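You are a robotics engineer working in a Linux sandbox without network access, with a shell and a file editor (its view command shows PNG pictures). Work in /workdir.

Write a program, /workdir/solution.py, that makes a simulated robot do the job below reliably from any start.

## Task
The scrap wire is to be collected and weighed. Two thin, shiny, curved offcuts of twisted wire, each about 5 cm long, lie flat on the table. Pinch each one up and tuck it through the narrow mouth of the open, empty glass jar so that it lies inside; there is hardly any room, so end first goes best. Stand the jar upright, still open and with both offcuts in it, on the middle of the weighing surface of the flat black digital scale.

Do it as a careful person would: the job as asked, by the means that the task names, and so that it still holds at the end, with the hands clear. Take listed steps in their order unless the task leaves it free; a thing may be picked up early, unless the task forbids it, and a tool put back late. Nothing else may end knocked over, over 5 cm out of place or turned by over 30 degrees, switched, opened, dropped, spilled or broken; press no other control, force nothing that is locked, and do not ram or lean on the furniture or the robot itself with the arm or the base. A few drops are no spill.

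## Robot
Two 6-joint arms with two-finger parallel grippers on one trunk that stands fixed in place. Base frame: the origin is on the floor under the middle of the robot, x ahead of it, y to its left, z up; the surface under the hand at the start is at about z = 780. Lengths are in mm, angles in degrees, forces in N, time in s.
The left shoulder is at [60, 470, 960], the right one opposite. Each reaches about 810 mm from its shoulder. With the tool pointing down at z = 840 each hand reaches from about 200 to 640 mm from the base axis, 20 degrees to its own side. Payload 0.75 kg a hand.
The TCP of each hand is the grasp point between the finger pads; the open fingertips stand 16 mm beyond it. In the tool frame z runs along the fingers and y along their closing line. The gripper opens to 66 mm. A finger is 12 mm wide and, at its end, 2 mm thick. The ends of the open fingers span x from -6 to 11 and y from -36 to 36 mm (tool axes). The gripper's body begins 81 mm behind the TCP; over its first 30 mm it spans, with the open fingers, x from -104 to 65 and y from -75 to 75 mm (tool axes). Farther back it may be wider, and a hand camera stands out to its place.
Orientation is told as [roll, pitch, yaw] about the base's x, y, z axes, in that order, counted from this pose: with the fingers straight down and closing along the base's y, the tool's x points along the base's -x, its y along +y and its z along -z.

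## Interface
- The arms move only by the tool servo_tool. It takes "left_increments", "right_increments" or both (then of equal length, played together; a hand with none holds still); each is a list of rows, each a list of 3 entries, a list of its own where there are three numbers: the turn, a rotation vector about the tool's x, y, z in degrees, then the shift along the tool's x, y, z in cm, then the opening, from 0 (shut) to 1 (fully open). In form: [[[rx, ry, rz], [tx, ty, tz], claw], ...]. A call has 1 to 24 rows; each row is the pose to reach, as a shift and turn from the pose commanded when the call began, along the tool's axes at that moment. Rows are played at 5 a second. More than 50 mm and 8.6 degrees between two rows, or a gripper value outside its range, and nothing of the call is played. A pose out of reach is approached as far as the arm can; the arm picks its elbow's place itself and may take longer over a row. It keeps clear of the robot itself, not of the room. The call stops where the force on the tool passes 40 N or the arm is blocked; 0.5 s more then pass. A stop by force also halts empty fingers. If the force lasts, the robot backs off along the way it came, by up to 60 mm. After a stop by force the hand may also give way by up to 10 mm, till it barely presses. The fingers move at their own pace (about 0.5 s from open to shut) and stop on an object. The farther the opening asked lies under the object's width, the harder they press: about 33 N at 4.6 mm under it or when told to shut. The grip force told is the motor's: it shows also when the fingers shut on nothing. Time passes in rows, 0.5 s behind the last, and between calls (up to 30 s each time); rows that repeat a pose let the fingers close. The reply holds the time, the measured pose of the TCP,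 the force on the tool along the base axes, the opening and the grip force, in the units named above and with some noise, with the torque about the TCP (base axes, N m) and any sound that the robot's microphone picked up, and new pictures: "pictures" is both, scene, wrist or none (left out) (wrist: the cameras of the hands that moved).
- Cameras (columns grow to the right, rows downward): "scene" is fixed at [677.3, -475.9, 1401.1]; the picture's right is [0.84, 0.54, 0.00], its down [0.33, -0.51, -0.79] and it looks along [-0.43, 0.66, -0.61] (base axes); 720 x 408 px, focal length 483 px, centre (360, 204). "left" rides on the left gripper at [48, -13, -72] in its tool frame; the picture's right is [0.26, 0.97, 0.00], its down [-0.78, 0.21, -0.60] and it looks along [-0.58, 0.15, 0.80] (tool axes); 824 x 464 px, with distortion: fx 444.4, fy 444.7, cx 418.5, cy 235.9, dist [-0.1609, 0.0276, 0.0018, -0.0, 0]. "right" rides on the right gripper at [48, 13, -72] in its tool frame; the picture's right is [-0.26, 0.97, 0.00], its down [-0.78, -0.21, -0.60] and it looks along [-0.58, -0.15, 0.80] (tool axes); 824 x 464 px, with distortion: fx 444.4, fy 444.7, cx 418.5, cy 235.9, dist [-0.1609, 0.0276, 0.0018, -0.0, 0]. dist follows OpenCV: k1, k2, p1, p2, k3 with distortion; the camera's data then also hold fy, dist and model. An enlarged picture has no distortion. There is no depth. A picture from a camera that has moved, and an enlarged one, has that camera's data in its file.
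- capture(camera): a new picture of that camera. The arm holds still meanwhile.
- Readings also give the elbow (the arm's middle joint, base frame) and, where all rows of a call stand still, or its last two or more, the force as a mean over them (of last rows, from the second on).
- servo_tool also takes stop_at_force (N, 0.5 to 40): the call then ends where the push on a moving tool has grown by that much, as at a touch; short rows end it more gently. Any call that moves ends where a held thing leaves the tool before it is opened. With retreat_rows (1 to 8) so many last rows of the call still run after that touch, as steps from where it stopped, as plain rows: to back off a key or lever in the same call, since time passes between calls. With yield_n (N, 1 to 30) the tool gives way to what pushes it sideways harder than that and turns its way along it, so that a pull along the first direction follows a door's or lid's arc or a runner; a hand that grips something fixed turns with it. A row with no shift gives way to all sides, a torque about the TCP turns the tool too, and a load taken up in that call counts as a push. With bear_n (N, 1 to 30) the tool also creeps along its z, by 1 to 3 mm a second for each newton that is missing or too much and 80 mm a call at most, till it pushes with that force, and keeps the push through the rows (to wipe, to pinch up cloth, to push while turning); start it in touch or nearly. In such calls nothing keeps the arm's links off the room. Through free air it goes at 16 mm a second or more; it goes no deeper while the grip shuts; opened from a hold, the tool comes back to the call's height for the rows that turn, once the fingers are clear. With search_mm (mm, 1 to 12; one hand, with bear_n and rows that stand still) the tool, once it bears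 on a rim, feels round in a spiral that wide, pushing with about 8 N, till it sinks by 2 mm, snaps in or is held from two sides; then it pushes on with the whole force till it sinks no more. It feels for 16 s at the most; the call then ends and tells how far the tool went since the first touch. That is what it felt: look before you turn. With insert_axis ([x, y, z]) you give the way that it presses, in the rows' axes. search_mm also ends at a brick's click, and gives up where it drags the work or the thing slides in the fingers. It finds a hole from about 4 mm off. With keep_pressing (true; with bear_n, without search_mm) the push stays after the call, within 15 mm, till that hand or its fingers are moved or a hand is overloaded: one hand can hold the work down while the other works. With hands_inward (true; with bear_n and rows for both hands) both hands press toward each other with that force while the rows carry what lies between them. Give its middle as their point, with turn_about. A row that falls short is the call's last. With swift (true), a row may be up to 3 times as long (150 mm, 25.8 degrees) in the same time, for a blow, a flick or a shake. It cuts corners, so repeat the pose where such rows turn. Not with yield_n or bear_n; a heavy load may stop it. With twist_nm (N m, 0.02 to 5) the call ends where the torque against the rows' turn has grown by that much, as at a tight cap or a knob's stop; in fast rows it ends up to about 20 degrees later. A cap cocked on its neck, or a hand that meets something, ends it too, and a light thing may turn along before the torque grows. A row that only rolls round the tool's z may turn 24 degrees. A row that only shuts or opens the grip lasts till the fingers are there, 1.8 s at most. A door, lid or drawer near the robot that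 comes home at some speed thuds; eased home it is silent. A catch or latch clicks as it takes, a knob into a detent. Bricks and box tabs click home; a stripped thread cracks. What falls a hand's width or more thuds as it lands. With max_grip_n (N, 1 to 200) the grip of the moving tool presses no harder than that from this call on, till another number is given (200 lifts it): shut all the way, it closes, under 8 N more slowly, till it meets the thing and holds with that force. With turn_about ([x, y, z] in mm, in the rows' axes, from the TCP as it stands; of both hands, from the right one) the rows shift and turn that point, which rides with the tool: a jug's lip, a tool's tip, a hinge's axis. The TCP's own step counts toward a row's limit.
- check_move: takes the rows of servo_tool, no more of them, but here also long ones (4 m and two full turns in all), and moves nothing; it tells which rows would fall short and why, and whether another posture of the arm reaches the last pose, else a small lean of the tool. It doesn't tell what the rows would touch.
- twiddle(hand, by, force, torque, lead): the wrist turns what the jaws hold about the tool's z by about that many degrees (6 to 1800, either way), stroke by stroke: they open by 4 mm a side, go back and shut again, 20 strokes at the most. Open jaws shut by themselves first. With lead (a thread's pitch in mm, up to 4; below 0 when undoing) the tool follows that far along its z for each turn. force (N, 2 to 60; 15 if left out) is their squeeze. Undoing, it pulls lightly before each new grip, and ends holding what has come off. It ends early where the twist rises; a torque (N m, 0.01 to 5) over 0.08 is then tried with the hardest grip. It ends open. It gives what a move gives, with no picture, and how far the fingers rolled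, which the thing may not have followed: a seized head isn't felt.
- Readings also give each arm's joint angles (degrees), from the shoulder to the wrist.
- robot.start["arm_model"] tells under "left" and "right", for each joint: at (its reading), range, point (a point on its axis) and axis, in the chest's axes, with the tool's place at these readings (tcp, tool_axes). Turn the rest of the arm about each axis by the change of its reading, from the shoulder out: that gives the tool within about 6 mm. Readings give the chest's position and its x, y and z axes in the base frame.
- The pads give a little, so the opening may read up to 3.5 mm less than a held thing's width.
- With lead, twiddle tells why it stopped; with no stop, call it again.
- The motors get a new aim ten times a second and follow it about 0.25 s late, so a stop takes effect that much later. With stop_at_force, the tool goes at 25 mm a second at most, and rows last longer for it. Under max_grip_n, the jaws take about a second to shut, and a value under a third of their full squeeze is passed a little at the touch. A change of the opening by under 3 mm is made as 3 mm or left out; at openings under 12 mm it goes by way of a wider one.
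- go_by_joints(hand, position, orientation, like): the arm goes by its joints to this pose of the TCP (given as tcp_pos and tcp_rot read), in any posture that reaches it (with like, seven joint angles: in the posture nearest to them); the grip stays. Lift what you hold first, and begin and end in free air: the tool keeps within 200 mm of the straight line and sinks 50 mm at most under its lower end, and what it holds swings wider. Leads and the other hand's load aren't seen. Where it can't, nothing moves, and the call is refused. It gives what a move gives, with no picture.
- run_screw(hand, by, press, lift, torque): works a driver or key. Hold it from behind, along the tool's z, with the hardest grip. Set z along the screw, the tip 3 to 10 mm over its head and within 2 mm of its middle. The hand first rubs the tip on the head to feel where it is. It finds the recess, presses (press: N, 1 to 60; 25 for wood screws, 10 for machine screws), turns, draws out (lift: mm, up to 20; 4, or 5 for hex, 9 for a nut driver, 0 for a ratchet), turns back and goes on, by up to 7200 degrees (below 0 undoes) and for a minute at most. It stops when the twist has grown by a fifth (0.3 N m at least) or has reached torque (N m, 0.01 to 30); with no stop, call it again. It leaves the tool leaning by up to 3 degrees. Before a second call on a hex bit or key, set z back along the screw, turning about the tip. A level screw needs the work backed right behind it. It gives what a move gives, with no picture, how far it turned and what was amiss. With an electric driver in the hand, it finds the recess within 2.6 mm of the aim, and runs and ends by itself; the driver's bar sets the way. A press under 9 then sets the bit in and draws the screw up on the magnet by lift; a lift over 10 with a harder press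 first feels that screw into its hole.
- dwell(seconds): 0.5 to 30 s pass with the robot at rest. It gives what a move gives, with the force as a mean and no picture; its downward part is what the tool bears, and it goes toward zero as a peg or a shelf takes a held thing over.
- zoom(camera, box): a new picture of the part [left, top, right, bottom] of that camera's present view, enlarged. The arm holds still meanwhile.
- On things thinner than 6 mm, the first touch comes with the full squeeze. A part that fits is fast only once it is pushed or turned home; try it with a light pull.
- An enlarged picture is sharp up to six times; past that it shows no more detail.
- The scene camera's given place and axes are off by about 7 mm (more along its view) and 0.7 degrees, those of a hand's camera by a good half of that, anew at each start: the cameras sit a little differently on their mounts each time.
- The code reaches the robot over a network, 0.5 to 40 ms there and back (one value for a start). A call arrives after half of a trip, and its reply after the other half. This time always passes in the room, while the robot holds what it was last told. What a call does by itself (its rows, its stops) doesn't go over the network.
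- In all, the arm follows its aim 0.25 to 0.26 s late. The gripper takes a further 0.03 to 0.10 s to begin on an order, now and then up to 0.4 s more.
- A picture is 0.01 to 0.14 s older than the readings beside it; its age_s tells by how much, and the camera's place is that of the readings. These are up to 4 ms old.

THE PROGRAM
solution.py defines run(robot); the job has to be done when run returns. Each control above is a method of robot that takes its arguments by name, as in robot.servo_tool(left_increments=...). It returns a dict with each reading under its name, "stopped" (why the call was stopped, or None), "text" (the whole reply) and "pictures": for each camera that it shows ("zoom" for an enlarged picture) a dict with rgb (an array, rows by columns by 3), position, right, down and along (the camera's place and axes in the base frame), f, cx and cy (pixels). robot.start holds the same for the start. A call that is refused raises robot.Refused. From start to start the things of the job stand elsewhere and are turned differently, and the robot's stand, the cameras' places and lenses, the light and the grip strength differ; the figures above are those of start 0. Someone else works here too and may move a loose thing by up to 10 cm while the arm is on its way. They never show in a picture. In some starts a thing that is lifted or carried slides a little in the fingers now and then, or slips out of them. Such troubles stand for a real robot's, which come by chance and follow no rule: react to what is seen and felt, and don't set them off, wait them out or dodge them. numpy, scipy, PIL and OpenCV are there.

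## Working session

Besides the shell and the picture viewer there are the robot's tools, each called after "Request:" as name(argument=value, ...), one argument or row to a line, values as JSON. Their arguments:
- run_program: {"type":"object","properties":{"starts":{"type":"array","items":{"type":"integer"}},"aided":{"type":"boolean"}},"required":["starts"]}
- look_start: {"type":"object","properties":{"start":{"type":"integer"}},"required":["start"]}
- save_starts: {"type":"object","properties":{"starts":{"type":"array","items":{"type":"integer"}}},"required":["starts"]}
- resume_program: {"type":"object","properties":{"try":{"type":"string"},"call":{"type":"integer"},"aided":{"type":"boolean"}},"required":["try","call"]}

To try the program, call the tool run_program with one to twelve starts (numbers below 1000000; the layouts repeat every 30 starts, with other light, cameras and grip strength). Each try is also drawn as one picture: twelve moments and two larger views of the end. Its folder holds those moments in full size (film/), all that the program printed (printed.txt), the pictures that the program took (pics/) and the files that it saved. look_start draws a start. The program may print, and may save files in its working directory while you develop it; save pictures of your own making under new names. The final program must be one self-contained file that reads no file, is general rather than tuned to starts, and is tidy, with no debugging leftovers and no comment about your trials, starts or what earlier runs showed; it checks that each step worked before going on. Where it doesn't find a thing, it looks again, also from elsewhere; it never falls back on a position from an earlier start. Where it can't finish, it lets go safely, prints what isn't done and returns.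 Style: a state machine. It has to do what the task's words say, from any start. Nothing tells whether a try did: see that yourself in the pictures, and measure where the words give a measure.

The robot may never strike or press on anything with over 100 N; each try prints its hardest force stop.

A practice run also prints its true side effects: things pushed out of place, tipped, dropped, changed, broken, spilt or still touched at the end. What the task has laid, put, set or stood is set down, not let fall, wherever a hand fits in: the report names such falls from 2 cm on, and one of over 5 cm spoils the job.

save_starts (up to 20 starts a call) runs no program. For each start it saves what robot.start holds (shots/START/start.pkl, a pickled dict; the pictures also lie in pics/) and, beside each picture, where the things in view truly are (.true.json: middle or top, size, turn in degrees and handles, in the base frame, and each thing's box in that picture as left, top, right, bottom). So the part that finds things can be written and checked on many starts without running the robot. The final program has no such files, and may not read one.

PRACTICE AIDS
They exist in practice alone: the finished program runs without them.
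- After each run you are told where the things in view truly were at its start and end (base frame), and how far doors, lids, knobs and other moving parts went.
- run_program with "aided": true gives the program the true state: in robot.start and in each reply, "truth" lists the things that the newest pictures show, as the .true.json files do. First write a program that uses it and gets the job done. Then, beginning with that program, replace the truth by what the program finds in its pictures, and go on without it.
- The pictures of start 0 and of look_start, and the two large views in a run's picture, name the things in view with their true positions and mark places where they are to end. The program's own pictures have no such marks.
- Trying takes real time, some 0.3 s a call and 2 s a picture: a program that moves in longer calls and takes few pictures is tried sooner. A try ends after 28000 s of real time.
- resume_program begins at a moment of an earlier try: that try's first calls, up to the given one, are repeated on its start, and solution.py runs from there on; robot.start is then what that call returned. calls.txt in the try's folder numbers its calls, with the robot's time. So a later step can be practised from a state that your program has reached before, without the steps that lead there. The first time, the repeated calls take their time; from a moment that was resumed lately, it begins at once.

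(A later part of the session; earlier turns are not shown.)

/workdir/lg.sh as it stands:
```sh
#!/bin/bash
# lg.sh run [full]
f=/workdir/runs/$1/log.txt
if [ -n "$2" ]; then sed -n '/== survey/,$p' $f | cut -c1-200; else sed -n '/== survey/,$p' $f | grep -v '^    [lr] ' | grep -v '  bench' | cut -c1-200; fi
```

```bash
cd /workdir && ls && wc -l src/*.py && ./lg.sh 026_start126 | head -80
```

```text
build.sh
dev
lay.py
lg.sh
mont.py
pics
runs
shots
solution.py
src
start0
v.png
v1.png
   54 src/a_head.py
   69 src/b_geo.py
  178 src/c_arm.py
  188 src/d_view.py
  344 src/e_find.py
  318 src/f_plan.py
  427 src/g_job.py
 1578 total
== survey inside 0
   find_scale [([424.0, 300.0, 798.0], 0, 0.77)]
   find_jar [([375.3, 101.5, 780.0], 0, 0.6)]
   find_jar [([366.6, 103.0, 798.0], 0, 0.13)]
   find_wires [([439.8, -140.3, 781.5], 172, 0.62), ([293.6, 56.0, 781.5], 176, 0.6), ([462.7, -147.2, 781.5], 354, 0.21), ([427.4, -129.4, 781.5], 104, 0.2), ([308.9, 65.2, 781.5], 248, 0.18), ([596.
  look 14 right survey
   find_wires [([440.2, -140.5, 781.5], 172, 0.69)]
  look 15 right survey
   find_wires [([293.4, 55.0, 781.5], 176, 0.63)]
== count inside 0
  look 16 right count
   find_jar [([318.3, 120.5, 780.0], 0, 0.54)]
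   wire_on_rim [([316.2, 117.3, 859.8], 147, 0.02)]
   wires_in_jar [([335.5, 124.1, 786.0], 276, 0.46), ([340.7, 119.7, 786.0], 264, 0.13)]
== choose inside 0
  pinch right 0.6 0.4
== approach inside 0
  look 17 right approach
   find_jar [([347.2, -78.9, 780.0], 0, 0.26)]
== count inside 0
  look 18 right count
   find_jar [([280.2, -10.1, 780.0], 0, 0.05)]
  look 19 right count
   find_jar [([266.6, -7.7, 780.0], 0, 0.07)]
  look 20 right count
   find_jar [([345.8, -51.3, 780.0], 0, 0.16)]
  look 21 right count
   find_jar [([289.8, 44.3, 780.0], 0, 0.04)]
  look 22 right count
   find_jar [([253.6, 39.5, 780.0], 0, 0.01)]
== survey inside 0
  look 23 left survey
  look 24 left survey
  look 25 left survey
  look 26 left survey
  look 27 left survey
  look 28 left survey
  look 29 left survey
  look 30 right survey
  look 31 right survey
  look 32 right survey
  look 33 right survey
  look 34 right survey
  look 35 right survey
  look 36 right survey
   find_scale [([424.0, 300.0, 798.0], 0, 0.8)]
   find_jar [([318.6, 120.2, 780.0], 0, 0.6)]
   find_jar [([313.8, 120.6, 798.0], 0, 0.16)]
   find_wires [([440.2, -140.5, 781.5], 172, 0.59), ([293.9, 55.5, 781.5], 176, 0.47), ([460.8, -150.1, 781.5], 344, 0.2), ([592.0, 182.4, 781.5], 72, 0.1), ([632.3, -336.8, 781.5], 176, 0.09), ([636.
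  look 37 right survey
   find_wires [([439.8, -140.2, 781.5], 172, 0.69)]
  look 38 right survey
   find_wires [([294.7, 55.8, 781.5], 180, 0.62)]
== count inside 0
  look 39 right count
   find_jar [([318.2, 119.8, 780.0], 0, 0.52)]
   wire_on_rim [([331.7, 113.8, 859.8], 66, 0.03)]
   wires_in_jar [([317.8, 106.2, 786.0], 180, 0.11), ([325.4, 98.2, 786.0], 200, 0.07)]
== choose inside 0
  pinch right 0.6 1.4
== approach inside 0
  look 40 right approach
   find_jar [([347.8, -81.6, 780.0], 0, 0.27)]
== count inside 0
  look 41 right count
   find_jar [([278.4, -10.8, 780.0], 0, 0.03)]
  look 42 right count
   find_jar [([267.4, 4.4, 780.0], 0, 0.03)]
  look 43 right count
   find_jar [([347.2, -52.2, 780.0], 0, 0.15)]
  look 44 right count
   find_jar [([258.2, -69.6, 780.0], 0, 0.02)]
  look 45 right count
   find_jar [([272.0, 5.0, 780.0], 0, 0.0)]
== survey inside 0
  look 46 left survey
  look 47 left survey
  look 48 left survey
  look 49 left survey
  look 50 left survey
```

```bash
cd /workdir && cat src/g_job.py
```

```text
# ----------------------------------------------------------------- the job

class State(Enum):
    CALIBRATE = auto()
    SURVEY = auto()
    COUNT = auto()
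    CHOOSE = auto()
    APPROACH = auto()
    PINCH = auto()
    LIFT = auto()
    AIM = auto()
    TUCK = auto()
    UNHOOK = auto()
    LAY_DOWN = auto()
    CHECK_SCALE = auto()
    GRASP_JAR = auto()
    CARRY = auto()
    INSPECT = auto()
    RECOVER = auto()
    GIVE_UP = auto()
    WITHDRAW = auto()
    END = auto()


# How often a state may come round before the job is given up.
PATIENCE = {state: 24 for state in State} | {State.CALIBRATE: 4, State.SURVEY: 14, State.CHOOSE: 48}

# Left-hand poses that sweep the table: TCP place, swing from the arm's heading, lean, roll.
SWEEP = [(520, 160, 1020, 0, 20, 160), (460, 280, 980, 0, 15, 90), (320, 220, 1020, 0, 0, 40),
         (280, 100, 1020, 0, 0, -20), (300, 70, 1020, -70, 25, -120), (350, 25, 980, 80, 25, -40),
         (440, 130, 1020, 0, 38, -160)]


class Job:
    """Each state is the method of its name, which returns the next state."""

    def __init__(self, robot):
        self.robot = robot
        self.arms = [Arm(robot, "left"), Arm(robot, "right")]
        self.arm = self.arms[0]                 # the arm at work; the other one is parked
        self.bench = None
        self.views = []                         # a fresh sweep, not yet surveyed
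        self.sweeps = self.vain_searches = 0
        self.wire = self.grip = self.held = self.hang = None
        self.misses = []                        # the tool's axes at pinches tried in vain
        self.move = None                        # where the jar is to go
        self.foot = self.up = None              # the held jar's foot and axis, tool frame
        self.inside = 0
        self.on_scale = False

    def run(self):
        state, visits = State.CALIBRATE, Counter()
        while state is not State.END:
            visits[state] += 1
            if visits[state] > PATIENCE[state]:
                state = State.GIVE_UP
            try:
                state = getattr(self, state.name.lower())()
            except (Blocked, self.robot.Refused) as trouble:
                print(f"Trouble in {state.name}: {trouble}")
                state = {State.GIVE_UP: State.WITHDRAW, State.WITHDRAW: State.END}.get(state, State.RECOVER)
        if self.inside < 2:
            print(f"Not done: only {self.inside} of the 2 offcuts were seen in the jar.")
        if not self.on_scale:
            print("Not done: the jar was not seen standing on the middle of the scale.")

    # Moving.

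    def travel(self, arm, goal):
        """Take an arm to a posture by way of a safe height, with the other arm out of its way."""
        if arm is not self.arm and np.abs(self.arm.q - Arm.PARK).max() > 5:
            self.park(self.arm)
        self.arm = arm
        ends = []
        for q in (arm.q, goal):
            place, axes = arm.pose(q)
            share = np.linspace(0, 1, 4 if place[2] < TRAVEL_Z - 20 else 1)[:, None]
            ends.append(arm.joints(place + share * (arm.raised(place, axes) - place), axes))
        rise, fall = list(ends[0]), list(ends[1][::-1])
        for lift in (0, 3, 6, 10, 15, 20):
            arch = np.linspace(rise[-1], fall[0], 25)
            arch[:, 1] -= lift * np.sin(np.linspace(0, np.pi, 25))
            lowest = placed(np.vstack([BODY, finger_points(arm.gap)]), *arm.pose(arch))[..., 2].min(1)
            if lowest.min() > min(TRAVEL_Z - 20, lowest[0], lowest[-1]) - 3:
                break
        path = np.array(rise[1:] + list(arch[4:-1:4]) + fall)
        if not np.isfinite(path).all():
            raise Blocked("out of reach")
        arm.follow(path)

    def park(self, arm):
        self.travel(arm, Arm.PARK)
        arm.sync()

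    def lay_wire(self, spot):
        """Lay the held offcut flat on the table."""
        arm = self.arm
        place, axes = self.grip.pose(spot)
        self.travel(arm, arm.joints(place + 22 * UP, axes))
        arm.slide(place - 2 * UP, axes, step=5, learn=False)
        arm.grip(RELEASE_GAP)
        arm.slide(place + 22 * UP, axes, learn=False)

    def put_jar(self, goal, like):
        """Carry the held jar to a goal, making up for the arm's droop, and set it down there."""
        arm = self.arm
        place, axes = arm.pose()
        feet, way = jar_way(place + axes @ self.foot, axes @ self.up, axes, goal, like)
        places, last = feet - way @ self.foot, way[-1]
        path, end = arm.joints(places, way), goal.place - last @ self.foot
        if arm.room(path).min() < -6:
            raise Blocked("out of reach")
        arm.slide(places[0], axes, step=8, learn=False)
        arm.follow(path + (path[0] - arm.q) * [0, 1, 1, 0, 0, 0], learn=False)
        arm.slide(places[-1], last, within=2)
        arm.slide(end - 4 * UP, last, step=3, learn=False)
        if not self.holds_jar():
            raise Blocked("the jar is no longer held")
        arm.grip(FULL_GAP)
        arm.slide(end + 40 * UP, last, step=8, learn=False)
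        self.bench.jar = goal

    def let_go(self):
        """Open the fingers; a jar that is still held is first lowered on to what is under it."""
        arm = self.arm
        if self.holds_jar():
            place, axes = arm.pose()
            floor = TABLE + heel(tilt_of(axes @ self.up))
            with suppress(Blocked):
                arm.slide(at_height(place, floor - (axes @ self.foot)[2]), step=3, learn=False)
        arm.grip(FULL_GAP if arm.gap > 35 else max(arm.gap, RELEASE_GAP))

    # Looking and feeling.

    def look_at(self, point, distance, arms=None, side=None):
        """A list with a picture from above a point, or an empty one if no arm gets there."""
        plan = plan_view(arms or self.arms, point, distance, self.bench, side)
        if plan is None:
            return []
        arm, q = plan
        if arm.opening > 0:
            arm.opening = FULL_GAP
        self.travel(arm, q)
        return [arm.look()]

    def sweep(self):
        """Pictures of the whole table from both hands, each time from somewhat different places."""
        shift = min(self.sweeps, 1) * 20 * unit(137.5 * self.sweeps)
        self.sweeps += 1
        views = []
        for arm in self.arms:
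            mirror = np.sign(arm.shoulder[1])
            for x, y, z, swing, lean, roll in SWEEP:
                place = np.array([x, mirror * y, z], float)
                axes = tool_axes(arm.heading_to(place) + mirror * swing, lean, mirror * roll)
                if arm.room_at(place + shift, axes) > 8:
                    place += shift
                arm.opening = FULL_GAP
                self.travel(arm, arm.joints(place, axes))
                views.append(arm.look())
        return views

    def sees_jar(self, views, reach, around=None):
        """Whether the jar shows within reach of a place, its last one unless told; notes where."""
        if not views:
            return False
        last = self.bench.jar
        if last.tilt:
            return jar_judge(views)(last.place[None], last.axes[None])[0] > 0.8 * FALLEN_SURE
        grid = Grid.around(last.place if around is None else around, reach + 30, 1.0)
        jar = find_jar(views, grid, last.place[2])
        sure = jar.score > (JAR_SURE / 2 if length(jar.place - last.place) < 5 else JAR_SURE)
        if sure:
            self.bench.jar = jar
        return sure

    def sees_scale(self):
        """Whether the scale still stands where it did; a sweep that shows otherwise is kept."""
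        scale = self.bench.scale
        if scale_fits(self.look_at(scale.place, 300), scale):
            return True
        views = self.sweep()
        self.views = [] if scale_fits(views, scale) else views
        return not self.views

    def holds_wire(self):
        return self.arm.opening == 0 and 0.7 < self.arm.gap < 8

    def holds_jar(self):
        return self.arm.opening == 0 and self.arm.gap > 35

    def pan(self):
        return Found(self.bench.scale.world([PAN_AT, 0, 0]), 0.0, 1.0)

    def easiest_pinch(self, bench):
        plans = [(pinch, wire) for wire in bench.wires
                 if (pinch := plan_pinch(self.arms, wire, bench, self.misses))]
        return min(plans, key=lambda plan: plan[0].cost, default=(None, None))

    # States.

    def calibrate(self):
        for arm in self.arms:
            self.park(arm)
        self.views = self.sweep()
        misfit, used = calibrate(self.arms, self.views)
        return State.SURVEY if misfit < 1 and len(used) >= 8 else State.CALIBRATE

    def survey(self):
        """Find everything afresh; each likely offcut is made sure of from close by."""
        views, self.views = self.views or self.sweep(), []
        table = Grid((220, -380), (660, 480), 1.5)
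        scale = find_scale(views, Grid((200, -200), (680, 560), 3))
        jar = find_jar_anyhow(views, table, scale)
        if jar is None or scale.score < SCALE_SURE:
            return State.SURVEY
        self.bench = bench = Bench(jar, find_lid(views, table), scale, [])
        side = 137.5 * self.sweeps if self.vain_searches else None
        for hint in find_wires(views, Grid((220, -380), (660, 320), 0.8), 6):
            if len(bench.wires) + self.inside < 2 and hint.score > WIRE_MAYBE:
                close = self.look_at(hint.place, 200, side=side) or self.look_at(hint.place, 200) or views
                wire, = find_wires(close, Grid.around(hint.place, 45, 0.8), 1)
                new = all(length(wire.place - other.place) > 5 for other in bench.wires)
                if new and wire.score > WIRE_SURE and not within_jar(wire, jar):
                    bench.wires.append(replace(wire, views=tuple(close)))
        self.vain_searches = 0 if bench.wires else self.vain_searches + 1
        return State.CHOOSE if jar.tilt else State.COUNT

    def count(self):
        """Look into the jar, from more sides if one offcut seems caught or too few show."""
        expected, counts, caught = 2 - len(self.bench.wires), [], []
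        for side, distance in ((None, 135), (None, 160), (0, 160), (120, 160), (240, 160)):
            views = self.look_at(self.bench.jar.place + JAR_HEIGHT * UP, distance, side=side)
            if not self.sees_jar(views, 100):
                continue
            on_rim = wire_on_rim(*views, self.bench.jar)
            if on_rim.score > ON_RIM_SURE:
                caught.append(on_rim)
            else:
                counts.append(sum(wire.score > INSIDE_SURE for wire in wires_in_jar(*views, self.bench.jar)))
            if len(caught) == 2:
                self.wire, self.inside = caught[0], min(self.inside, 1)
                return State.UNHOOK
            if expected <= max(counts, default=-1):
                break
        if not counts:
            return State.SURVEY
        self.inside = min(max(counts), expected)
        return State.CHOOSE

    def choose(self):
        """Decide what comes next: a fallen jar first, an offcut while any is left, then the scale."""
        bench = self.bench
        if bench.jar.tilt:
            self.move = plan_righting(self.arms, bench)
            return State.GRASP_JAR if self.move else State.GIVE_UP
        if bench.wires:
            self.grip, self.wire = self.easiest_pinch(bench)
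            cost = self.grip.cost if self.grip else np.inf
            if cost > 7 and (move := plan_shift(self.arms, bench)):
                then, _ = self.easiest_pinch(replace(bench, jar=move.goal))
                if then and then.cost + 3 < cost:
                    self.move = move
                    return State.GRASP_JAR
            return State.APPROACH if self.grip else State.GIVE_UP
        if self.inside < 2 and self.vain_searches < 3:
            return State.SURVEY
        if length(bench.jar.place - self.pan().place) < 6:
            return State.INSPECT
        self.move = plan_carry(self.arms, self.pan(), bench) or plan_shift(self.arms, bench)
        return State.CHECK_SCALE if self.move else State.GIVE_UP

    def approach(self):
        """Come down over the offcut, having looked that the jar isn't in the way."""
        arm, wire, before = self.grip.arm, self.wire, self.bench.jar.place
        place, axes = self.grip.pose(wire)
        self.misses.append(axes)
        arm.opening = LOOK_GAP
        self.travel(arm, arm.joints(arm.raised(place, axes), axes))
        high = arm.look()
        if self.sees_jar([high], 150, wire.place) and length(self.bench.jar.place - before) > 10:
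            return State.COUNT
        arm.slide(place + LOOK_RISE * UP, axes, step=30)
        seen, = find_wires([*wire.views, high, arm.look()], Grid.around(wire.place, 45, 0.8), 1)
        if seen.score < WIRE_SURE or length(seen.world(WIRE) - wire.world(WIRE)).max() > 6:
            return State.SURVEY
        wire.place, wire.heading = seen.place, seen.heading
        return State.PINCH

    def pinch(self):
        """Close the fingers on the offcut with their tips bearing on the table."""
        arm = self.arm
        place, axes = self.grip.pose(self.wire)
        self.held = self.grip.held()
        arm.opening = PINCH_GAP
        arm.slide(place + 8 * UP, axes, within=2.5)
        arm.slide(place - 6 * UP, axes, step=4, learn=False)
        arm.grip(0, press=0.8)
        return State.LIFT

    def lift(self):
        """Raise the offcut off the table, and see how it sits in the fingers."""
        arm = self.arm
        place, axes = arm.pose()
        arm.slide(at_height(place, max(place[2], TABLE + 38)), axes, step=8, learn=False)
        if not self.holds_wire():
            return State.RECOVER
        self.misses.clear()
        self.held = find_held(arm.look(), self.held)
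        return State.AIM

    def aim(self):
        """Turn the offcut end down near the jar, and look where the jar stands now."""
        arm, bench = self.arm, self.bench
        bench.wires = [wire for wire in bench.wires if wire is not self.wire]
        self.hang = hang = plan_tuck(arm, self.held, bench)
        if hang is None:
            return State.LAY_DOWN
        before = bench.jar.place
        self.travel(arm, plan_sighting(arm, before + hang.offset + hang.hover * UP, hang.axes, bench.jar))
        if not self.holds_wire():
            return State.RECOVER
        if self.sees_jar([arm.look()], 110):
            return State.TUCK if length(bench.jar.place - before) < 8 else State.AIM
        if self.sees_jar(self.look_at(before + RING_HEIGHT * UP, 260, [arm]), 130):
            return State.AIM
        return State.LAY_DOWN

    def tuck(self):
        """Lower the offcut through the mouth, and let go only if the jar is still under it."""
        arm, bench, hang = self.arm, self.bench, self.hang
        place = bench.jar.place + hang.offset
        arm.slide(place + hang.hover * UP, hang.axes, within=2.5)
        arm.slide(place, hang.axes, step=8)
        views = [arm.look()]
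        there = self.sees_jar(views, 20) or ring_in_view(views, bench.jar.place)[0] < 0.35
        centred = length((bench.jar.place + hang.offset - arm.pose()[0])[:2]) < 5
        if there and centred and self.holds_wire():
            arm.grip(RELEASE_GAP)
        arm.slide(place + hang.hover * UP, hang.axes)
        if self.holds_wire():
            return State.AIM
        arm.opening = FULL_GAP
        return State.COUNT

    def unhook(self):
        """Take an offcut that hangs across the mouth off the jar, to start over with it."""
        self.grip = plan_unhooking(self.arms, self.wire, self.bench)
        if self.grip is None:
            return State.GIVE_UP
        arm = self.grip.arm
        place, axes = self.grip.pose(self.wire)
        self.held = self.grip.held()
        arm.opening = MOUTH_GAP
        self.travel(arm, arm.joints(place + 40 * UP, axes))
        arm.slide(place + 22 * UP, axes, within=1.5)
        arm.slide(place - 2 * UP, axes, step=4)
        arm.grip(0)
        arm.slide(place + 40 * UP, axes, step=8)
        return State.LAY_DOWN if self.holds_wire() else State.RECOVER

    def lay_down(self):
        self.lay_wire(plan_laying(self.arms, self.grip, self.wire, self.bench))
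        return State.SURVEY

    def check_scale(self):
        return State.GRASP_JAR if self.sees_scale() else State.SURVEY

    def grasp_jar(self):
        arm, bench, axes = self.move.arm, self.bench, self.move.first
        planned = neck_grip(bench.jar, axes)
        arm.opening = FULL_GAP
        self.travel(arm, arm.joints(planned + 45 * UP, axes))
        if not self.sees_jar([arm.look()], 100):
            return State.SURVEY
        place = neck_grip(bench.jar, axes)
        if length(place - planned) > 8:
            return State.CHOOSE
        arm.slide(place + (24 + heel(bench.jar.tilt) / 2) * UP, axes, within=1.5)
        arm.slide(place, axes, step=6)
        place, axes = arm.pose()
        self.foot, self.up = axes.T @ (bench.jar.place - place), axes.T @ bench.jar.axes[:, 2]
        self.on_scale = False
        arm.grip(0)
        return State.CARRY if self.holds_jar() else State.RECOVER

    def carry(self):
        self.put_jar(self.move.goal, self.move.last)
        self.vain_searches = min(self.vain_searches, 2)     # the jar may have hidden an offcut
        return State.SURVEY if self.move.goal.tilt else State.COUNT

    def inspect(self):
        """The jar has been seen on the pan's place; that holds if the scale hasn't moved."""
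        self.on_scale = self.sees_scale()
        return State.WITHDRAW if self.on_scale else State.SURVEY

    def recover(self):
        """Go on with a held offcut and put a held jar back; else let go, draw back and look again."""
        arm = self.arm
        if self.holds_wire():
            return State.LIFT
        if self.holds_jar() and self.move.goal is not self.bench.jar:
            self.move = replace(self.move, goal=self.bench.jar, last=self.move.first)
            return State.CARRY
        self.let_go()
        self.park(arm)
        return State.SURVEY if self.bench else State.CALIBRATE

    def give_up(self):
        """Put what is still held back where it was taken from."""
        if self.holds_jar():
            self.put_jar(self.bench.jar, self.move.first)
        elif self.holds_wire():
            self.lay_wire(self.wire)
        return State.WITHDRAW

    def withdraw(self):
        if self.holds_jar():
            self.let_go()
        self.travel(self.arm, Arm.PARK)
        return State.END


def run(robot):
    Job(robot).run()
```

```bash
cd /workdir && cat src/a_head.py && cat src/e_find.py
```

```text
"""Tuck two wire offcuts into the glass jar and stand the jar on the scale.

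The arms first learn their own joint and camera errors from the grain of the
table.  A state machine then does the job, looking afresh before every grasp
and release, and checking each step before it goes on.  Lengths are in mm and
angles in degrees; places are in the base frame.
"""
import copy
import itertools
from collections import Counter
from contextlib import suppress
from dataclasses import dataclass, replace
from enum import Enum, auto

import cv2
import numpy as np
from scipy.spatial.transform import Rotation

TABLE = 780.0
TABLE_HUE = np.array([1.88, 1.0, 0.70])  # the wood's red, green and blue in balanced light
UP = np.array([0.0, 0.0, 1.0])
TOOL_DOWN = np.diag([-1.0, 1.0, -1.0])
FULL_GAP = 66.0
TIP = np.array([3.5, 0.0, 16.0])        # middle of the fingertips, tool frame

# Corners of one finger in the tool frame, with y counted outward from its pad.
FINGER = np.array([[x, y, z] for z, xs, ys in ((16, (-2, 9), (0, 2)), (-34, (-22, 22), (3, 25)),
                                              (-50, (-29, 31), (4, 27)), (-74, (-22, 22), (6, 27)))
                   for x in xs for y in ys], float)

# The rail, the camera and the motor side of the gripper's body: x, y and z ranges.
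BODY_BOXES = [((-26, 26), (-75, 75), (-74, -112)), ((30, 68), (-34, 34), (-70, -112)),
              ((-42, -30), (-32, 32), (-84, -130)), ((-112, -50), (-32, 32), (-94, -130))]
STAND_X, STAND_Z = 205.0, 840.0         # front edge and top of the robot's own stand
TRAVEL_Z = TABLE + 155                  # the TCP passes over the jar at this height
LOOK_GAP, PINCH_GAP, RELEASE_GAP, MOUTH_GAP = 34.0, 18.0, 12.0, 10.0
LOOK_RISE = 14.0                        # the last look at an offcut is from this far over the pinch
RIM_MARGIN = 5.0                        # kept between the fingers and the jar's rim

WIRE_HALF, WIRE_BOW = 22.0, 14.0        # half chord and bow of an offcut
WIRE_Z = TABLE + 1.5
JAR_RADIUS, JAR_HEIGHT = 31.0, 93.0
JAR_PROFILE = [(31, 10), (31, 22), (31, 34), (31, 46), (31, 58), (23, 83), (23, 89)]     # radius and height
MOUTH_RADIUS = 22.0
RING_RADIUS, RING_HEIGHT = 24.25, 78.0  # the gold ring at the foot of the jar's neck
LID_RADIUS, LID_HEIGHT = 26.0, 15.0
SCALE_HALF, SCALE_CORNER, SCALE_HEIGHT = np.array([110.0, 85.0]), 20.0, 18.0
DISPLAY_HALF, DISPLAY_AT = np.array([12.0, 30.0]), -86.0
PAN_AT = 18.0                           # middle of the surface that the display leaves free

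# The least scores at which a thing counts as seen.
JAR_SURE, FALLEN_SURE, SCALE_SURE = 0.26, 1.05, 0.30
WIRE_SURE, WIRE_MAYBE, INSIDE_SURE, ON_RIM_SURE = 0.28, 0.12, 0.45, 0.7


# ---------------------------------------------------------- finding things

@dataclass
class Found:
    """A thing's place, which way its own x axis points, and how well it fits."""
    place: np.ndarray
    heading: float
    score: float
    tilt: float = 0.0       # how far it has tipped over towards its heading
    views: tuple = ()       # the pictures that show it best

    @property
    def axes(self):
        return turn(2, self.heading) @ turn(1, self.tilt)

    def world(self, local):
        return self.place + np.asarray(local, float) @ self.axes.T

    def local(self, points):
        return (points - self.place) @ self.axes


def evidence(views, grid, z, measure):
    """A measure of the pictures at height z, averaged with sharper views counting more."""
    total, weight = np.zeros(grid.shape, np.float32), np.zeros(grid.shape, np.float32)
    points = grid.points(z)
    for view in views:
        image, seen = view.sample(points)
        if seen.any():
            eye = view.camera()[0]
            share = shrink(seen, 2) * (eye[2] - z) / length(points - eye)**3 * 1e5
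            image[~seen] = np.median(image[seen], axis=0)
            total += share * measure(image, grid.cell)
            weight += share
    return total / (weight + 0.02)


def search(field, grid, z, pattern, reach, headings, count=1):
    """The best separate places of a pattern in a field."""
    cells = int(reach / grid.cell)
    offsets = Grid(-cells * grid.cell * np.ones(2), (cells + 0.5) * grid.cell * np.ones(2),
                   grid.cell).points(0.0)
    best, which = np.full(grid.shape, -9, np.float32), np.zeros(grid.shape)
    for heading in headings:
        on, off = (np.float32(part) for part in pattern(offsets @ turn(2, heading)))
        score = cv2.filter2D(field, -1, on / on.sum() - off / off.sum(),
                             borderType=cv2.BORDER_CONSTANT)
        which[score > best] = heading
        best = np.maximum(best, score)
    found = []
    for _ in range(count):
        i, j = np.unravel_index(best.argmax(), best.shape)
        found.append(Found(at_height(grid.place((i, j)), z), which[i, j], float(best[i, j])))
        cv2.circle(best, (int(j), int(i)), int(20 / grid.cell), -9, -1)
    return found


def wire_curve(along):
    """Points of an offcut in its own frame, from one end (-1) to the other (1)."""
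    along = np.asarray(along, float)
    return np.stack([WIRE_HALF * along, WIRE_BOW * (0.5 - along**2), 0 * along], -1)


WIRE = wire_curve(np.linspace(-1, 1, 13))


def wire_coordinates(local):
    """How far along an offcut points lie, and how many mm to one side of it."""
    along = local[..., 0] / WIRE_HALF
    return along, (local[..., 1] - wire_curve(along)[..., 1]) / np.hypot(1, 2 * WIRE_BOW * along / WIRE_HALF)


def wire_pattern(local):
    """The wire itself, against its flanks and where its ends would go on."""
    along, aside = np.abs(wire_coordinates(local))
    on = np.clip(1.8 - aside, 0, 1) * (along < 1)
    flanks = (aside > 3.2) & (aside < 6) & (along < 1)
    beyond = (aside < 2.5) & (along > 1.1) & (along < 1.3)
    return on, flanks + 3.0 * beyond


def sparkle(image, cell):
    """How far each spot stands out from the surface around it, from 0 to 1."""
    ground = cv2.medianBlur(image.astype(np.uint8), int(4.5 / cell) * 2 + 1)
    odd = blur(np.abs(np.log((image + 25) / (ground + 25.0))).mean(2), 0.7 / cell)
    return odd**2 / (odd**2 + (0.03 + 1.5 * blur(np.minimum(odd, 0.1), 6 / cell))**2)


def glitter(image, cell):
    """How strongly each spot's brightness ripples in every direction, from 0 to 1."""
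    shade = blur(np.log(image.mean(2) + 25), 0.25 / cell)
    along_x, along_y = np.gradient(shade, cell)
    xx, yy, xy = (blur(part, 0.9 / cell) for part in (along_x**2, along_y**2, along_x * along_y))
    ripple = (xx + yy) / 2 - np.hypot((xx - yy) / 2, xy)
    return ripple**2 / (ripple**2 + 0.04**4)


def wire_likeness(image, cell):
    """Sparkle and glitter together, but not in the cracks between boards."""
    crack = blur(image[..., 0], 0.7 / cell) < 0.45 * blur(image[..., 0], 10 / cell)
    return (sparkle(image, cell) + glitter(image, cell)) / 2 * shrink(~crack, int(2.5 / cell))


def find_wires(views, grid, count):
    """The likeliest offcuts on the table, best first; clutter to either side counts against one."""
    field = evidence(views, grid, WIRE_Z, wire_likeness)
    wires = []
    for rough in search(field, grid, WIRE_Z, wire_pattern, 36, range(0, 360, 8), count):
        near = Grid.around(rough.place, 42, 0.5)
        field = evidence(views, near, WIRE_Z, wire_likeness)
        wire, = search(field, near, WIRE_Z, wire_pattern, 36, rough.heading + np.arange(-8, 9, 2))
        along, aside = wire_coordinates(wire.local(near.points(WIRE_Z)))
        sides = [(np.abs(along) < 1) & (np.abs(aside - middle) < 4) for middle in (-8, 8)]
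        wire.score -= max(field[side].sum() / (side.sum() + 1) for side in sides)
        wires.append(wire)
    return sorted(wires, key=lambda wire: -wire.score)


def wires_in_jar(view, jar):
    """The two likeliest offcuts on the jar's floor, the second not counting the first's marks."""
    grid = Grid.around(jar.place, 36, 0.4)
    z = jar.place[2] + 6
    points, eye = grid.points(z), view.camera()[0]
    at_neck = eye + (points - eye) * (jar.place[2] + RING_HEIGHT - eye[2]) / (z - eye[2])
    floor, neck = (length((part - jar.place)[..., :2]) for part in (points, at_neck))
    field = evidence([view], grid, z, glitter) * (floor < JAR_RADIUS - 2) * (np.abs(neck - RING_RADIUS) > 4)
    wires = []
    for _ in range(2):
        wires += search(field, grid, z, wire_pattern, 36, range(0, 360, 4))
        trace = wires[-1].world(wire_curve(np.linspace(-1.05, 1.05, 60)))
        field[length(points[:, :, None] - trace).min(2) < 3] = 0
    return wires


def wire_on_rim(view, jar):
    """The likeliest offcut that hangs across the jar's mouth, scored by its faintest part.

    It is told as a flat one that has the same middle.
    """
    heading, aside, swing = choices(range(0, 180, 3), range(-6, 7), (70, 90, 110))
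    chords = jar.place + JAR_HEIGHT * UP + aside[:, None] * unit(heading + 90)
    hanging = placed(wire_curve(np.linspace(-1, 1, 49)) - wire_curve(1) * [0, 1, 0],
                     chords, turn(2, heading) @ turn(0, -swing))
    pixels, seen = view.pixels(hanging)
    shown = cv2.remap(glitter(view.rgb.astype(np.float32), 0.4), pixels, None, cv2.INTER_LINEAR)
    parts = np.where(seen, shown, 0.8).reshape(-1, 7, 7).mean(2)
    scores = parts.min(1) * (seen.mean(1) > 0.75)
    best = (scores + parts.mean(1) * (scores > 0)).argmax()
    return Found(hanging[best, 24] - turn(2, heading[best]) @ wire_curve(0), heading[best], scores[best])


def find_held(view, held):
    """Where a pinched offcut's points lie in the tool frame, given where they are expected."""
    nearest = length(held - TIP).argmin()
    ahead = held[min(nearest + 1, len(held) - 1)] - held[max(nearest - 1, 0)]
    normal = np.cross(held[0] - held[6], held[-1] - held[6])
    skew, slip, aside = (part[:, None] for part in choices(range(-30, 31, 3), range(-6, 7, 2), (-1.2, 0, 1.2)))
    guesses = placed(held - held[nearest] + (slip * ahead / length(ahead))[:, None],
                     held[nearest] + aside * [0, 1, 0], rotation(skew * normal / length(normal)))
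    pixels, seen = view.pixels(placed(guesses, *view.arm.pose(view.q)))
    middles = (pixels[:, 1:] + pixels[:, :-1]) / 2
    field = blur(glitter(view.rgb.astype(np.float32), 0.25), 5)
    shown = length(np.diff(pixels, axis=1)) / 4 * (seen[:, 1:] & seen[:, :-1])
    fit = (shown * (cv2.remap(field, middles, None, cv2.INTER_LINEAR) - 0.45)).sum(1)
    doubt = np.log1p((skew / 15)**2 + (slip / 3)**2)[:, 0]
    return guesses[np.argmax(fit - 1.2 * doubt)]


def gold(image, cell):
    red, green, blue = np.moveaxis(blur(image, 0.4 / cell), -1, 0)
    return np.clip(5 * (green - blue - 0.9 * np.abs(red - green)) / (green + 30), 0, 1)


def thin_gold(image, cell):
    """Gold in narrow bands only, so that the lid doesn't pass for the jar's ring."""
    disc = cv2.getStructuringElement(cv2.MORPH_ELLIPSE, (int(4.5 / cell) * 2 + 1,) * 2)
    return cv2.morphologyEx(gold(image, cell), cv2.MORPH_TOPHAT, disc)


def ring_pattern(local):
    aside = np.abs(length(local) - RING_RADIUS)
    return np.clip(2.2 - aside, 0, 1), (aside > 4) & (aside < 7)


def lid_pattern(local):
    radius = length(local)
    return radius < LID_RADIUS - 1, (radius > LID_RADIUS + 2) & (radius < LID_RADIUS + 8)


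RING = RING_HEIGHT * UP + RING_RADIUS * unit(np.arange(0, 360, 10))


def ring_in_view(views, feet):
    """The share of an upright jar's ring that the views would show, for each place of its foot."""
    return np.any([view.pixels(np.reshape(feet, (-1, 1, 3)) + RING)[1] for view in views], 0).mean(1)


def find_jar(views, grid, floor=TABLE):
    """The upright jar, told by its gold ring; its place is the middle of its foot."""
    z = floor + RING_HEIGHT
    jar, = search(evidence(views, grid, z, thin_gold), grid, floor, ring_pattern, 33, [0])
    near = Grid.around(jar.place, 40, 0.4)
    jar, = search(evidence(views, near, z, thin_gold), near, floor, ring_pattern, 33, [0])
    jar.score /= max(ring_in_view(views, jar.place)[0], 0.6)
    return jar


def milky(image, cell):
    """How much each spot looks like the jar's glass: not red like the wood, nor dark like the scale."""
    red, green, _ = np.moveaxis(blur(image, 0.7 / cell) + 1, -1, 0)
    wood = np.median(green[red / green >= np.percentile(red / green, 70)])
    return np.clip((1.35 - red / green) / 0.2, 0, 1) * np.clip((green / wood - 0.85) / 0.3, 0, 1)


def amber(image, cell):
    """The ring of a fallen jar, which mirrors the wood in places."""
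    _, green, blue = np.moveaxis(blur(image, 0.3 / cell) + 8, -1, 0)
    return np.maximum(np.clip(5 * (0.66 - blue / green), 0, 1), thin_gold(image, cell))


def lying_pattern(local):
    out = box_distance(local, np.array([JAR_HEIGHT / 2, JAR_RADIUS]), 15)
    return out < 0, (out > 8) & (out < 24)


def heel(tilt):
    """How far the middle of a tipped jar's foot is over what it rests on."""
    return JAR_RADIUS * np.sin(np.radians(tilt))


def jar_outline(margin):
    """Points this far outside the jar's outline, as it is seen from along its own x axis."""
    sides = [[0, sense * (radius + margin), z] for radius, z in JAR_PROFILE for sense in (-1, 1)]
    ends = [[sense * radius, y, z] for radius, z in ((28, 2 - margin), (21, JAR_HEIGHT + margin))
            for sense in (-1, 1) for y in (-8, 8)]
    return np.array(sides + ends, float)


def jar_judge(views):
    """A function that scores poses of the jar by its outline and the near half of its ring."""
    parts = [RING[np.r_[-9:10]]] + [np.vstack([jar_outline(m), jar_outline(m + 5)]) for m in (-9, 2)]
    kinds = np.repeat(np.eye(3), [len(part) for part in parts], axis=0)
    images = [np.minimum(view.rgb * view.arm.colour_gain, 255) for view in views]
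    fields = [np.dstack([blur(amber(image, 0.5), 1.2)] + 2 * [milky(image, 0.5)]) for image in images]

    def judge(feet, axes):
        total, weight = 0.0, 1e-3
        for view, field in zip(views, fields):
            sight = view.camera()[0] - feet
            facing = axes @ turn(2, bearing(apply(inverse(axes), sight)))
            pixels, seen = view.pixels(placed(np.vstack(parts), feet, facing))
            share = (seen * (250 / length(sight)[:, None])**2)[..., None] * kinds
            total += (share * cv2.remap(field, pixels, None, cv2.INTER_LINEAR)).sum(1)
            weight += share.sum(1)
        ring, inside, outside = (total / weight).T
        return inside - outside + np.sqrt(ring)
    return judge


def settle_jar(judge, jar):
    """The best pose of the jar near a first guess."""
    nudges = np.transpose(choices(*[(-1, 0, 1)] * 5))
    middle = JAR_HEIGHT / 2 * UP
    for step in (12, 8, 6, 4, 3, 2, 1.5, 1, 0.7):
        axes = jar.axes @ rotation(step * nudges[:, [3, 4, 0]] * [1, 1, 0])
        feet = jar.world(middle) + step * nudges[:, :3] * [1, 1, 0.5] - axes @ middle
        scores = judge(feet, axes)
        best = scores.argmax()
        jar = Found(feet[best], bearing(axes[best, :, 2]), scores[best], tilt_of(axes[best, :, 2]))
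    return jar


def find_fallen_jar(views, grid, standing):
    """The best fit of a jar that lies somewhere, or leans where one seems to stand."""
    z = TABLE + JAR_RADIUS + 4
    blob, = search(evidence(views, grid, z, milky), grid, z, lying_pattern, 75, range(0, 180, 15))
    guesses = [Found(blob.place - JAR_HEIGHT / 2 * unit(heading), heading, 0.0, 90)
               for heading in (blob.heading, blob.heading + 180)]
    judge = jar_judge(views)
    return max((settle_jar(judge, guess) for guess in guesses + [standing]), key=lambda jar: jar.score)


def find_jar_anyhow(views, grid, scale):
    """The jar standing, leaning or lying on the table or the scale, or None."""
    floors = (TABLE, TABLE + SCALE_HEIGHT)
    standing = max((find_jar(views, grid, floor) for floor in floors), key=lambda jar: jar.score)
    if standing.score < 1.7 * JAR_SURE:
        fallen = find_fallen_jar(views, Grid((250, -280), scale.place[:2] + [150, 170], 2.5), standing)
        if fallen.tilt > 11 and fallen.score > FALLEN_SURE:
            return fallen
    return standing if standing.score > JAR_SURE else None


def within_jar(wire, jar):
    """Whether an offcut that seems to lie on the table is one seen through the jar's glass."""
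    local = jar.local(wire.world(WIRE))
    return length(local[:, :2]).mean() < JAR_RADIUS + jar.tilt / 20 and -3 < local[:, 2].mean() < RING_HEIGHT


def find_lid(views, grid):
    field = evidence(views, grid, TABLE + LID_HEIGHT, gold)
    return search(field, grid, TABLE, lid_pattern, 36, [0])[0]


def box_distance(local, half, corner=0.0):
    """Distance outside a rectangle with rounded corners; below zero inside it."""
    over = np.abs(local[..., :2]) - half + corner
    return length(np.maximum(over, 0)) + np.minimum(over.max(-1), 0) - corner


def blackness(image, _):
    """Above zero for black and below for wood, which counts more: a slanted view adds the scale's side."""
    return is_black(image) - 3.0 * is_wood(image)


def scale_pattern(inner, outer):
    def bands(local):
        out = box_distance(local, SCALE_HALF, SCALE_CORNER)
        return (out < 0) & (out > -inner), (out > 0) & (out < outer)
    return bands


def find_scale(views, grid):
    """The scale's top; its x axis points away from the display."""
    z = TABLE + SCALE_HEIGHT
    field = evidence(views, grid, z, blackness).clip(-1, 1) / 2
    scale, = search(field, grid, z, scale_pattern(90, 20), 165, range(0, 180, 4))
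    near = Grid.around(scale.place, 160, 1.0)
    field = evidence(views, near, z, blackness).clip(-1, 1) / 2
    scale, = search(field, near, z, scale_pattern(8, 8), 150, scale.heading + np.arange(-4, 4.1, 0.5))
    light = evidence(views, near, z, lambda image, _: image.mean(2))
    local = scale.local(near.points(z))
    ends = [light[box_distance(local - [sense * DISPLAY_AT, 0, 0], DISPLAY_HALF) < 0].mean()
            for sense in (1, -1)]
    scale.heading = float(wrap(scale.heading + 180 * np.argmax(ends)))
    return scale


def scale_fits(views, scale):
    """Whether the views show the scale where it is thought to be."""
    seen = find_scale(views, Grid.around(scale.place, 220, 3))
    askew = abs(wrap(2 * (seen.heading - scale.heading))) / 2
    return seen.score > SCALE_SURE and length(seen.place - scale.place) < 6 and askew < 8
```

```bash
cd /workdir && cat lg.sh dev/sv.py dev/logging_.py; ./lg.sh 026_start126 | grep -A1 approach | head -60; echo; ./lg.sh 026_start127 | grep -v "look .* survey" | head -70
```

```text
#!/bin/bash
# lg.sh run [full]
f=/workdir/runs/$1/log.txt
if [ -n "$2" ]; then sed -n '/== survey/,$p' $f | cut -c1-200; else sed -n '/== survey/,$p' $f | grep -v '^    [lr] ' | grep -v '  bench' | cut -c1-200; fi
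# sv.py run:idx,idx ...   shows views with overlays
exec(open('/workdir/dev/off.py').read())
ims=[];L=[]
for a in sys.argv[1:]:
    r,ii=a.split(':');A,V,D=load(r)
    for i in map(int,ii.split(',')):
        v=V[i];im=bgr(v.rgb);B=v.e.get('B')
        if B:
            jar=B['jar']['place'];dots(im,v,circ(jar+78*UP,24.25),(255,0,0))
            if v.e.get('held') is not None and v.gap<8:dots(im,v,placed(v.e['held'],*v.arm.pose(v.q)))
            elif v.tag=='approach':
                for w in B['wires']:dots(im,v,Found(**w).world(WIRE))
        ims.append(im);L.append(f'{r} {i} {v.tag} {v.gap}')
save(mont(ims,3,0.75,L))

import pickle, time
_LOG=[];_OUT=open('log.txt','w')
def dbg(*a):
    print(*[np.round(x,1) if isinstance(x,(np.ndarray,float)) else x for x in a],file=_OUT,flush=True)
np.set_printoptions(suppress=True,linewidth=250)
_look=Arm.look
def _look2(self):
    v=_look(self);_LOG.append(dict(side=self.side,q=v.q,gap=v.gap,picture=v.picture,error=self.error.copy(),tag=_TAG[0]));dbg('  look',len(_LOG)-1,self.side,_TAG[0]);return v
Arm.look=_look2
_TAG=['']
_rd=Arm._read
def _rd2(self,reply):
    _rd(self,reply);self.force=np.array(reply[self.side+'_ft_force']);self.text=reply.get('text','');self.t=reply['time_s']
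Arm._read=_rd2
_pl=Arm._play
def _pl2(self,commands,**o):
    try:_pl(self,commands,**o)
    except Blocked as e:
        dbg('  BLOCKED',e,'|',self.text[:0].replace('\n',' '));raise
    finally:dbg('   ',self.side[0],len(commands),'tcp',self.pose()[0],'q',self.q,'lead',self.command-self.q,'gap',self.gap,'F',self.force.round(),'t',self.t)
Arm._play=_pl2
def dump(robot,**extra):
    st=dict(robot.start)
    pickle.dump(dict(start=st,views=_LOG,**extra),open('log.pkl','wb'))

import builtins
def print(*a,**k):
    if 'file' in k:builtins.print(*a,**k)
    else:builtins.print(' '.join(map(str,a))[:400 if a and str(a[0]).startswith('cali') else 90]);builtins.print(*a,file=_OUT,flush=True)
== approach inside 0
  look 17 right approach
   find_jar [([347.2, -78.9, 780.0], 0, 0.26)]
--
== approach inside 0
  look 40 right approach
   find_jar [([347.8, -81.6, 780.0], 0, 0.27)]
--
== approach inside 0
  look 63 right approach
   find_jar [([348.2, -83.3, 780.0], 0, 0.21)]
  look 64 right approach
   find_wires [([439.4, -139.6, 781.5], 172, 0.72)]
--
== approach inside 1
  look 69 right approach
   find_jar [([318.8, 120.9, 780.0], 0, 0.47)]
  look 70 right approach
   find_wires [([295.0, 55.6, 781.5], 180, 0.61)]
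--
== approach inside 1
  look 88 right approach
   find_jar [([345.5, -46.5, 780.0], 0, 0.2)]
  look 89 right approach
   find_wires [([420.6, -37.8, 781.5], 38, 0.74)]

== survey inside 0
   find_scale [([423.0, 247.0, 798.0], 0, 0.78)]
   find_jar [([408.3, 12.6, 780.0], 0, 0.61)]
   find_jar [([398.5, 3.6, 798.0], 0, 0.12)]
   find_wires [([330.9, -13.4, 781.5], 60, 0.64), ([496.8, -45.9, 781.5], 86, 0.51), ([315.5, -33.6, 781.5], 238, 0.24), ([344.0, -5.3, 781.5], 360, 0.23), ([590.9, 128.8, 781.5], 72, 0.12), ([582.9, 
   find_wires [([330.5, -13.8, 781.5], 60, 0.71)]
   find_wires [([497.1, -46.4, 781.5], 86, 0.73)]
== count inside 0
  look 16 right count
   find_jar [([407.9, 12.0, 780.0], 0, 0.64)]
   wire_on_rim [([424.8, 17.5, 859.8], 108, 0.01)]
   wires_in_jar [([421.1, 6.8, 786.0], 248, 0.1), ([401.9, 24.8, 786.0], 24, 0.07)]
== choose inside 0
  pinch right -0.6 0.9
== approach inside 0
  look 17 right approach
   find_jar [([408.1, 12.2, 780.0], 0, 0.55)]
  look 18 right approach
   find_wires [([330.9, -14.2, 781.5], 60, 0.68)]
== pinch inside 0
== lift inside 0
  look 19 right lift
== aim inside 0
  look 20 right aim
   find_jar [([407.7, 12.2, 780.0], 0, 0.74)]
== tuck inside 0
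  look 21 right tuck
   find_jar [([408.1, 13.0, 780.0], 0, 0.58)]
== count inside 0
  look 22 left count
   find_jar [([407.7, 12.6, 780.0], 0, 0.71)]
   wire_on_rim [([416.7, 13.1, 859.0], 93, 0.2)]
   wires_in_jar [([414.1, 9.4, 786.0], 72, 0.87), ([407.7, 26.2, 786.0], 356, 0.15)]
== choose inside 1
  pinch right -0.0 4.0
== approach inside 1
  look 23 right approach
   find_jar [([408.1, 12.2, 780.0], 0, 0.65)]
  look 24 right approach
   find_wires [([496.9, -46.6, 781.5], 86, 0.69)]
== pinch inside 1
== lift inside 1
  look 25 right lift
== aim inside 1
== lay_down inside 1
== survey inside 1
   find_scale [([423.0, 247.0, 798.0], 0, 0.79)]
   find_jar [([408.3, 12.6, 780.0], 0, 0.6)]
   find_jar [([397.4, 5.1, 798.0], 0, 0.09)]
   find_wires [([479.7, -159.0, 781.5], 68, 0.6), ([468.3, -182.7, 781.5], 254, 0.21), ([416.5, 9.3, 781.5], 70, 0.18), ([493.0, -149.3, 781.5], 360, 0.17), ([590.4, 128.0, 781.5], 78, 0.12), ([595.5,
   find_wires [([479.5, -159.4, 781.5], 68, 0.71)]
== count inside 1
  look 41 right count
   find_jar [([408.3, 11.6, 780.0], 0, 0.7)]
   wire_on_rim [([415.8, 8.3, 859.8], 66, 0.05)]
   wires_in_jar [([414.7, 8.8, 786.0], 72, 0.88), ([426.7, 6.8, 786.0], 272, 0.18)]
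== choose inside 1
  pinch right -0.6 0.9
== approach inside 1
  look 42 right approach
   find_jar [([370.1, -113.0, 780.0], 0, 0.31)]
== count inside 1
  look 43 right count
   find_jar [([330.5, -110.6, 780.0], 0, 0.05)]
  look 44 right count
   find_jar [([338.1, -110.4, 780.0], 0, 0.03)]
  look 45 right count
   find_jar [([349.1, -110.0, 780.0], 0, 0.08)]
  look 46 right count
   find_jar [([260.1, -89.0, 780.0], 0, 0.04)]
```

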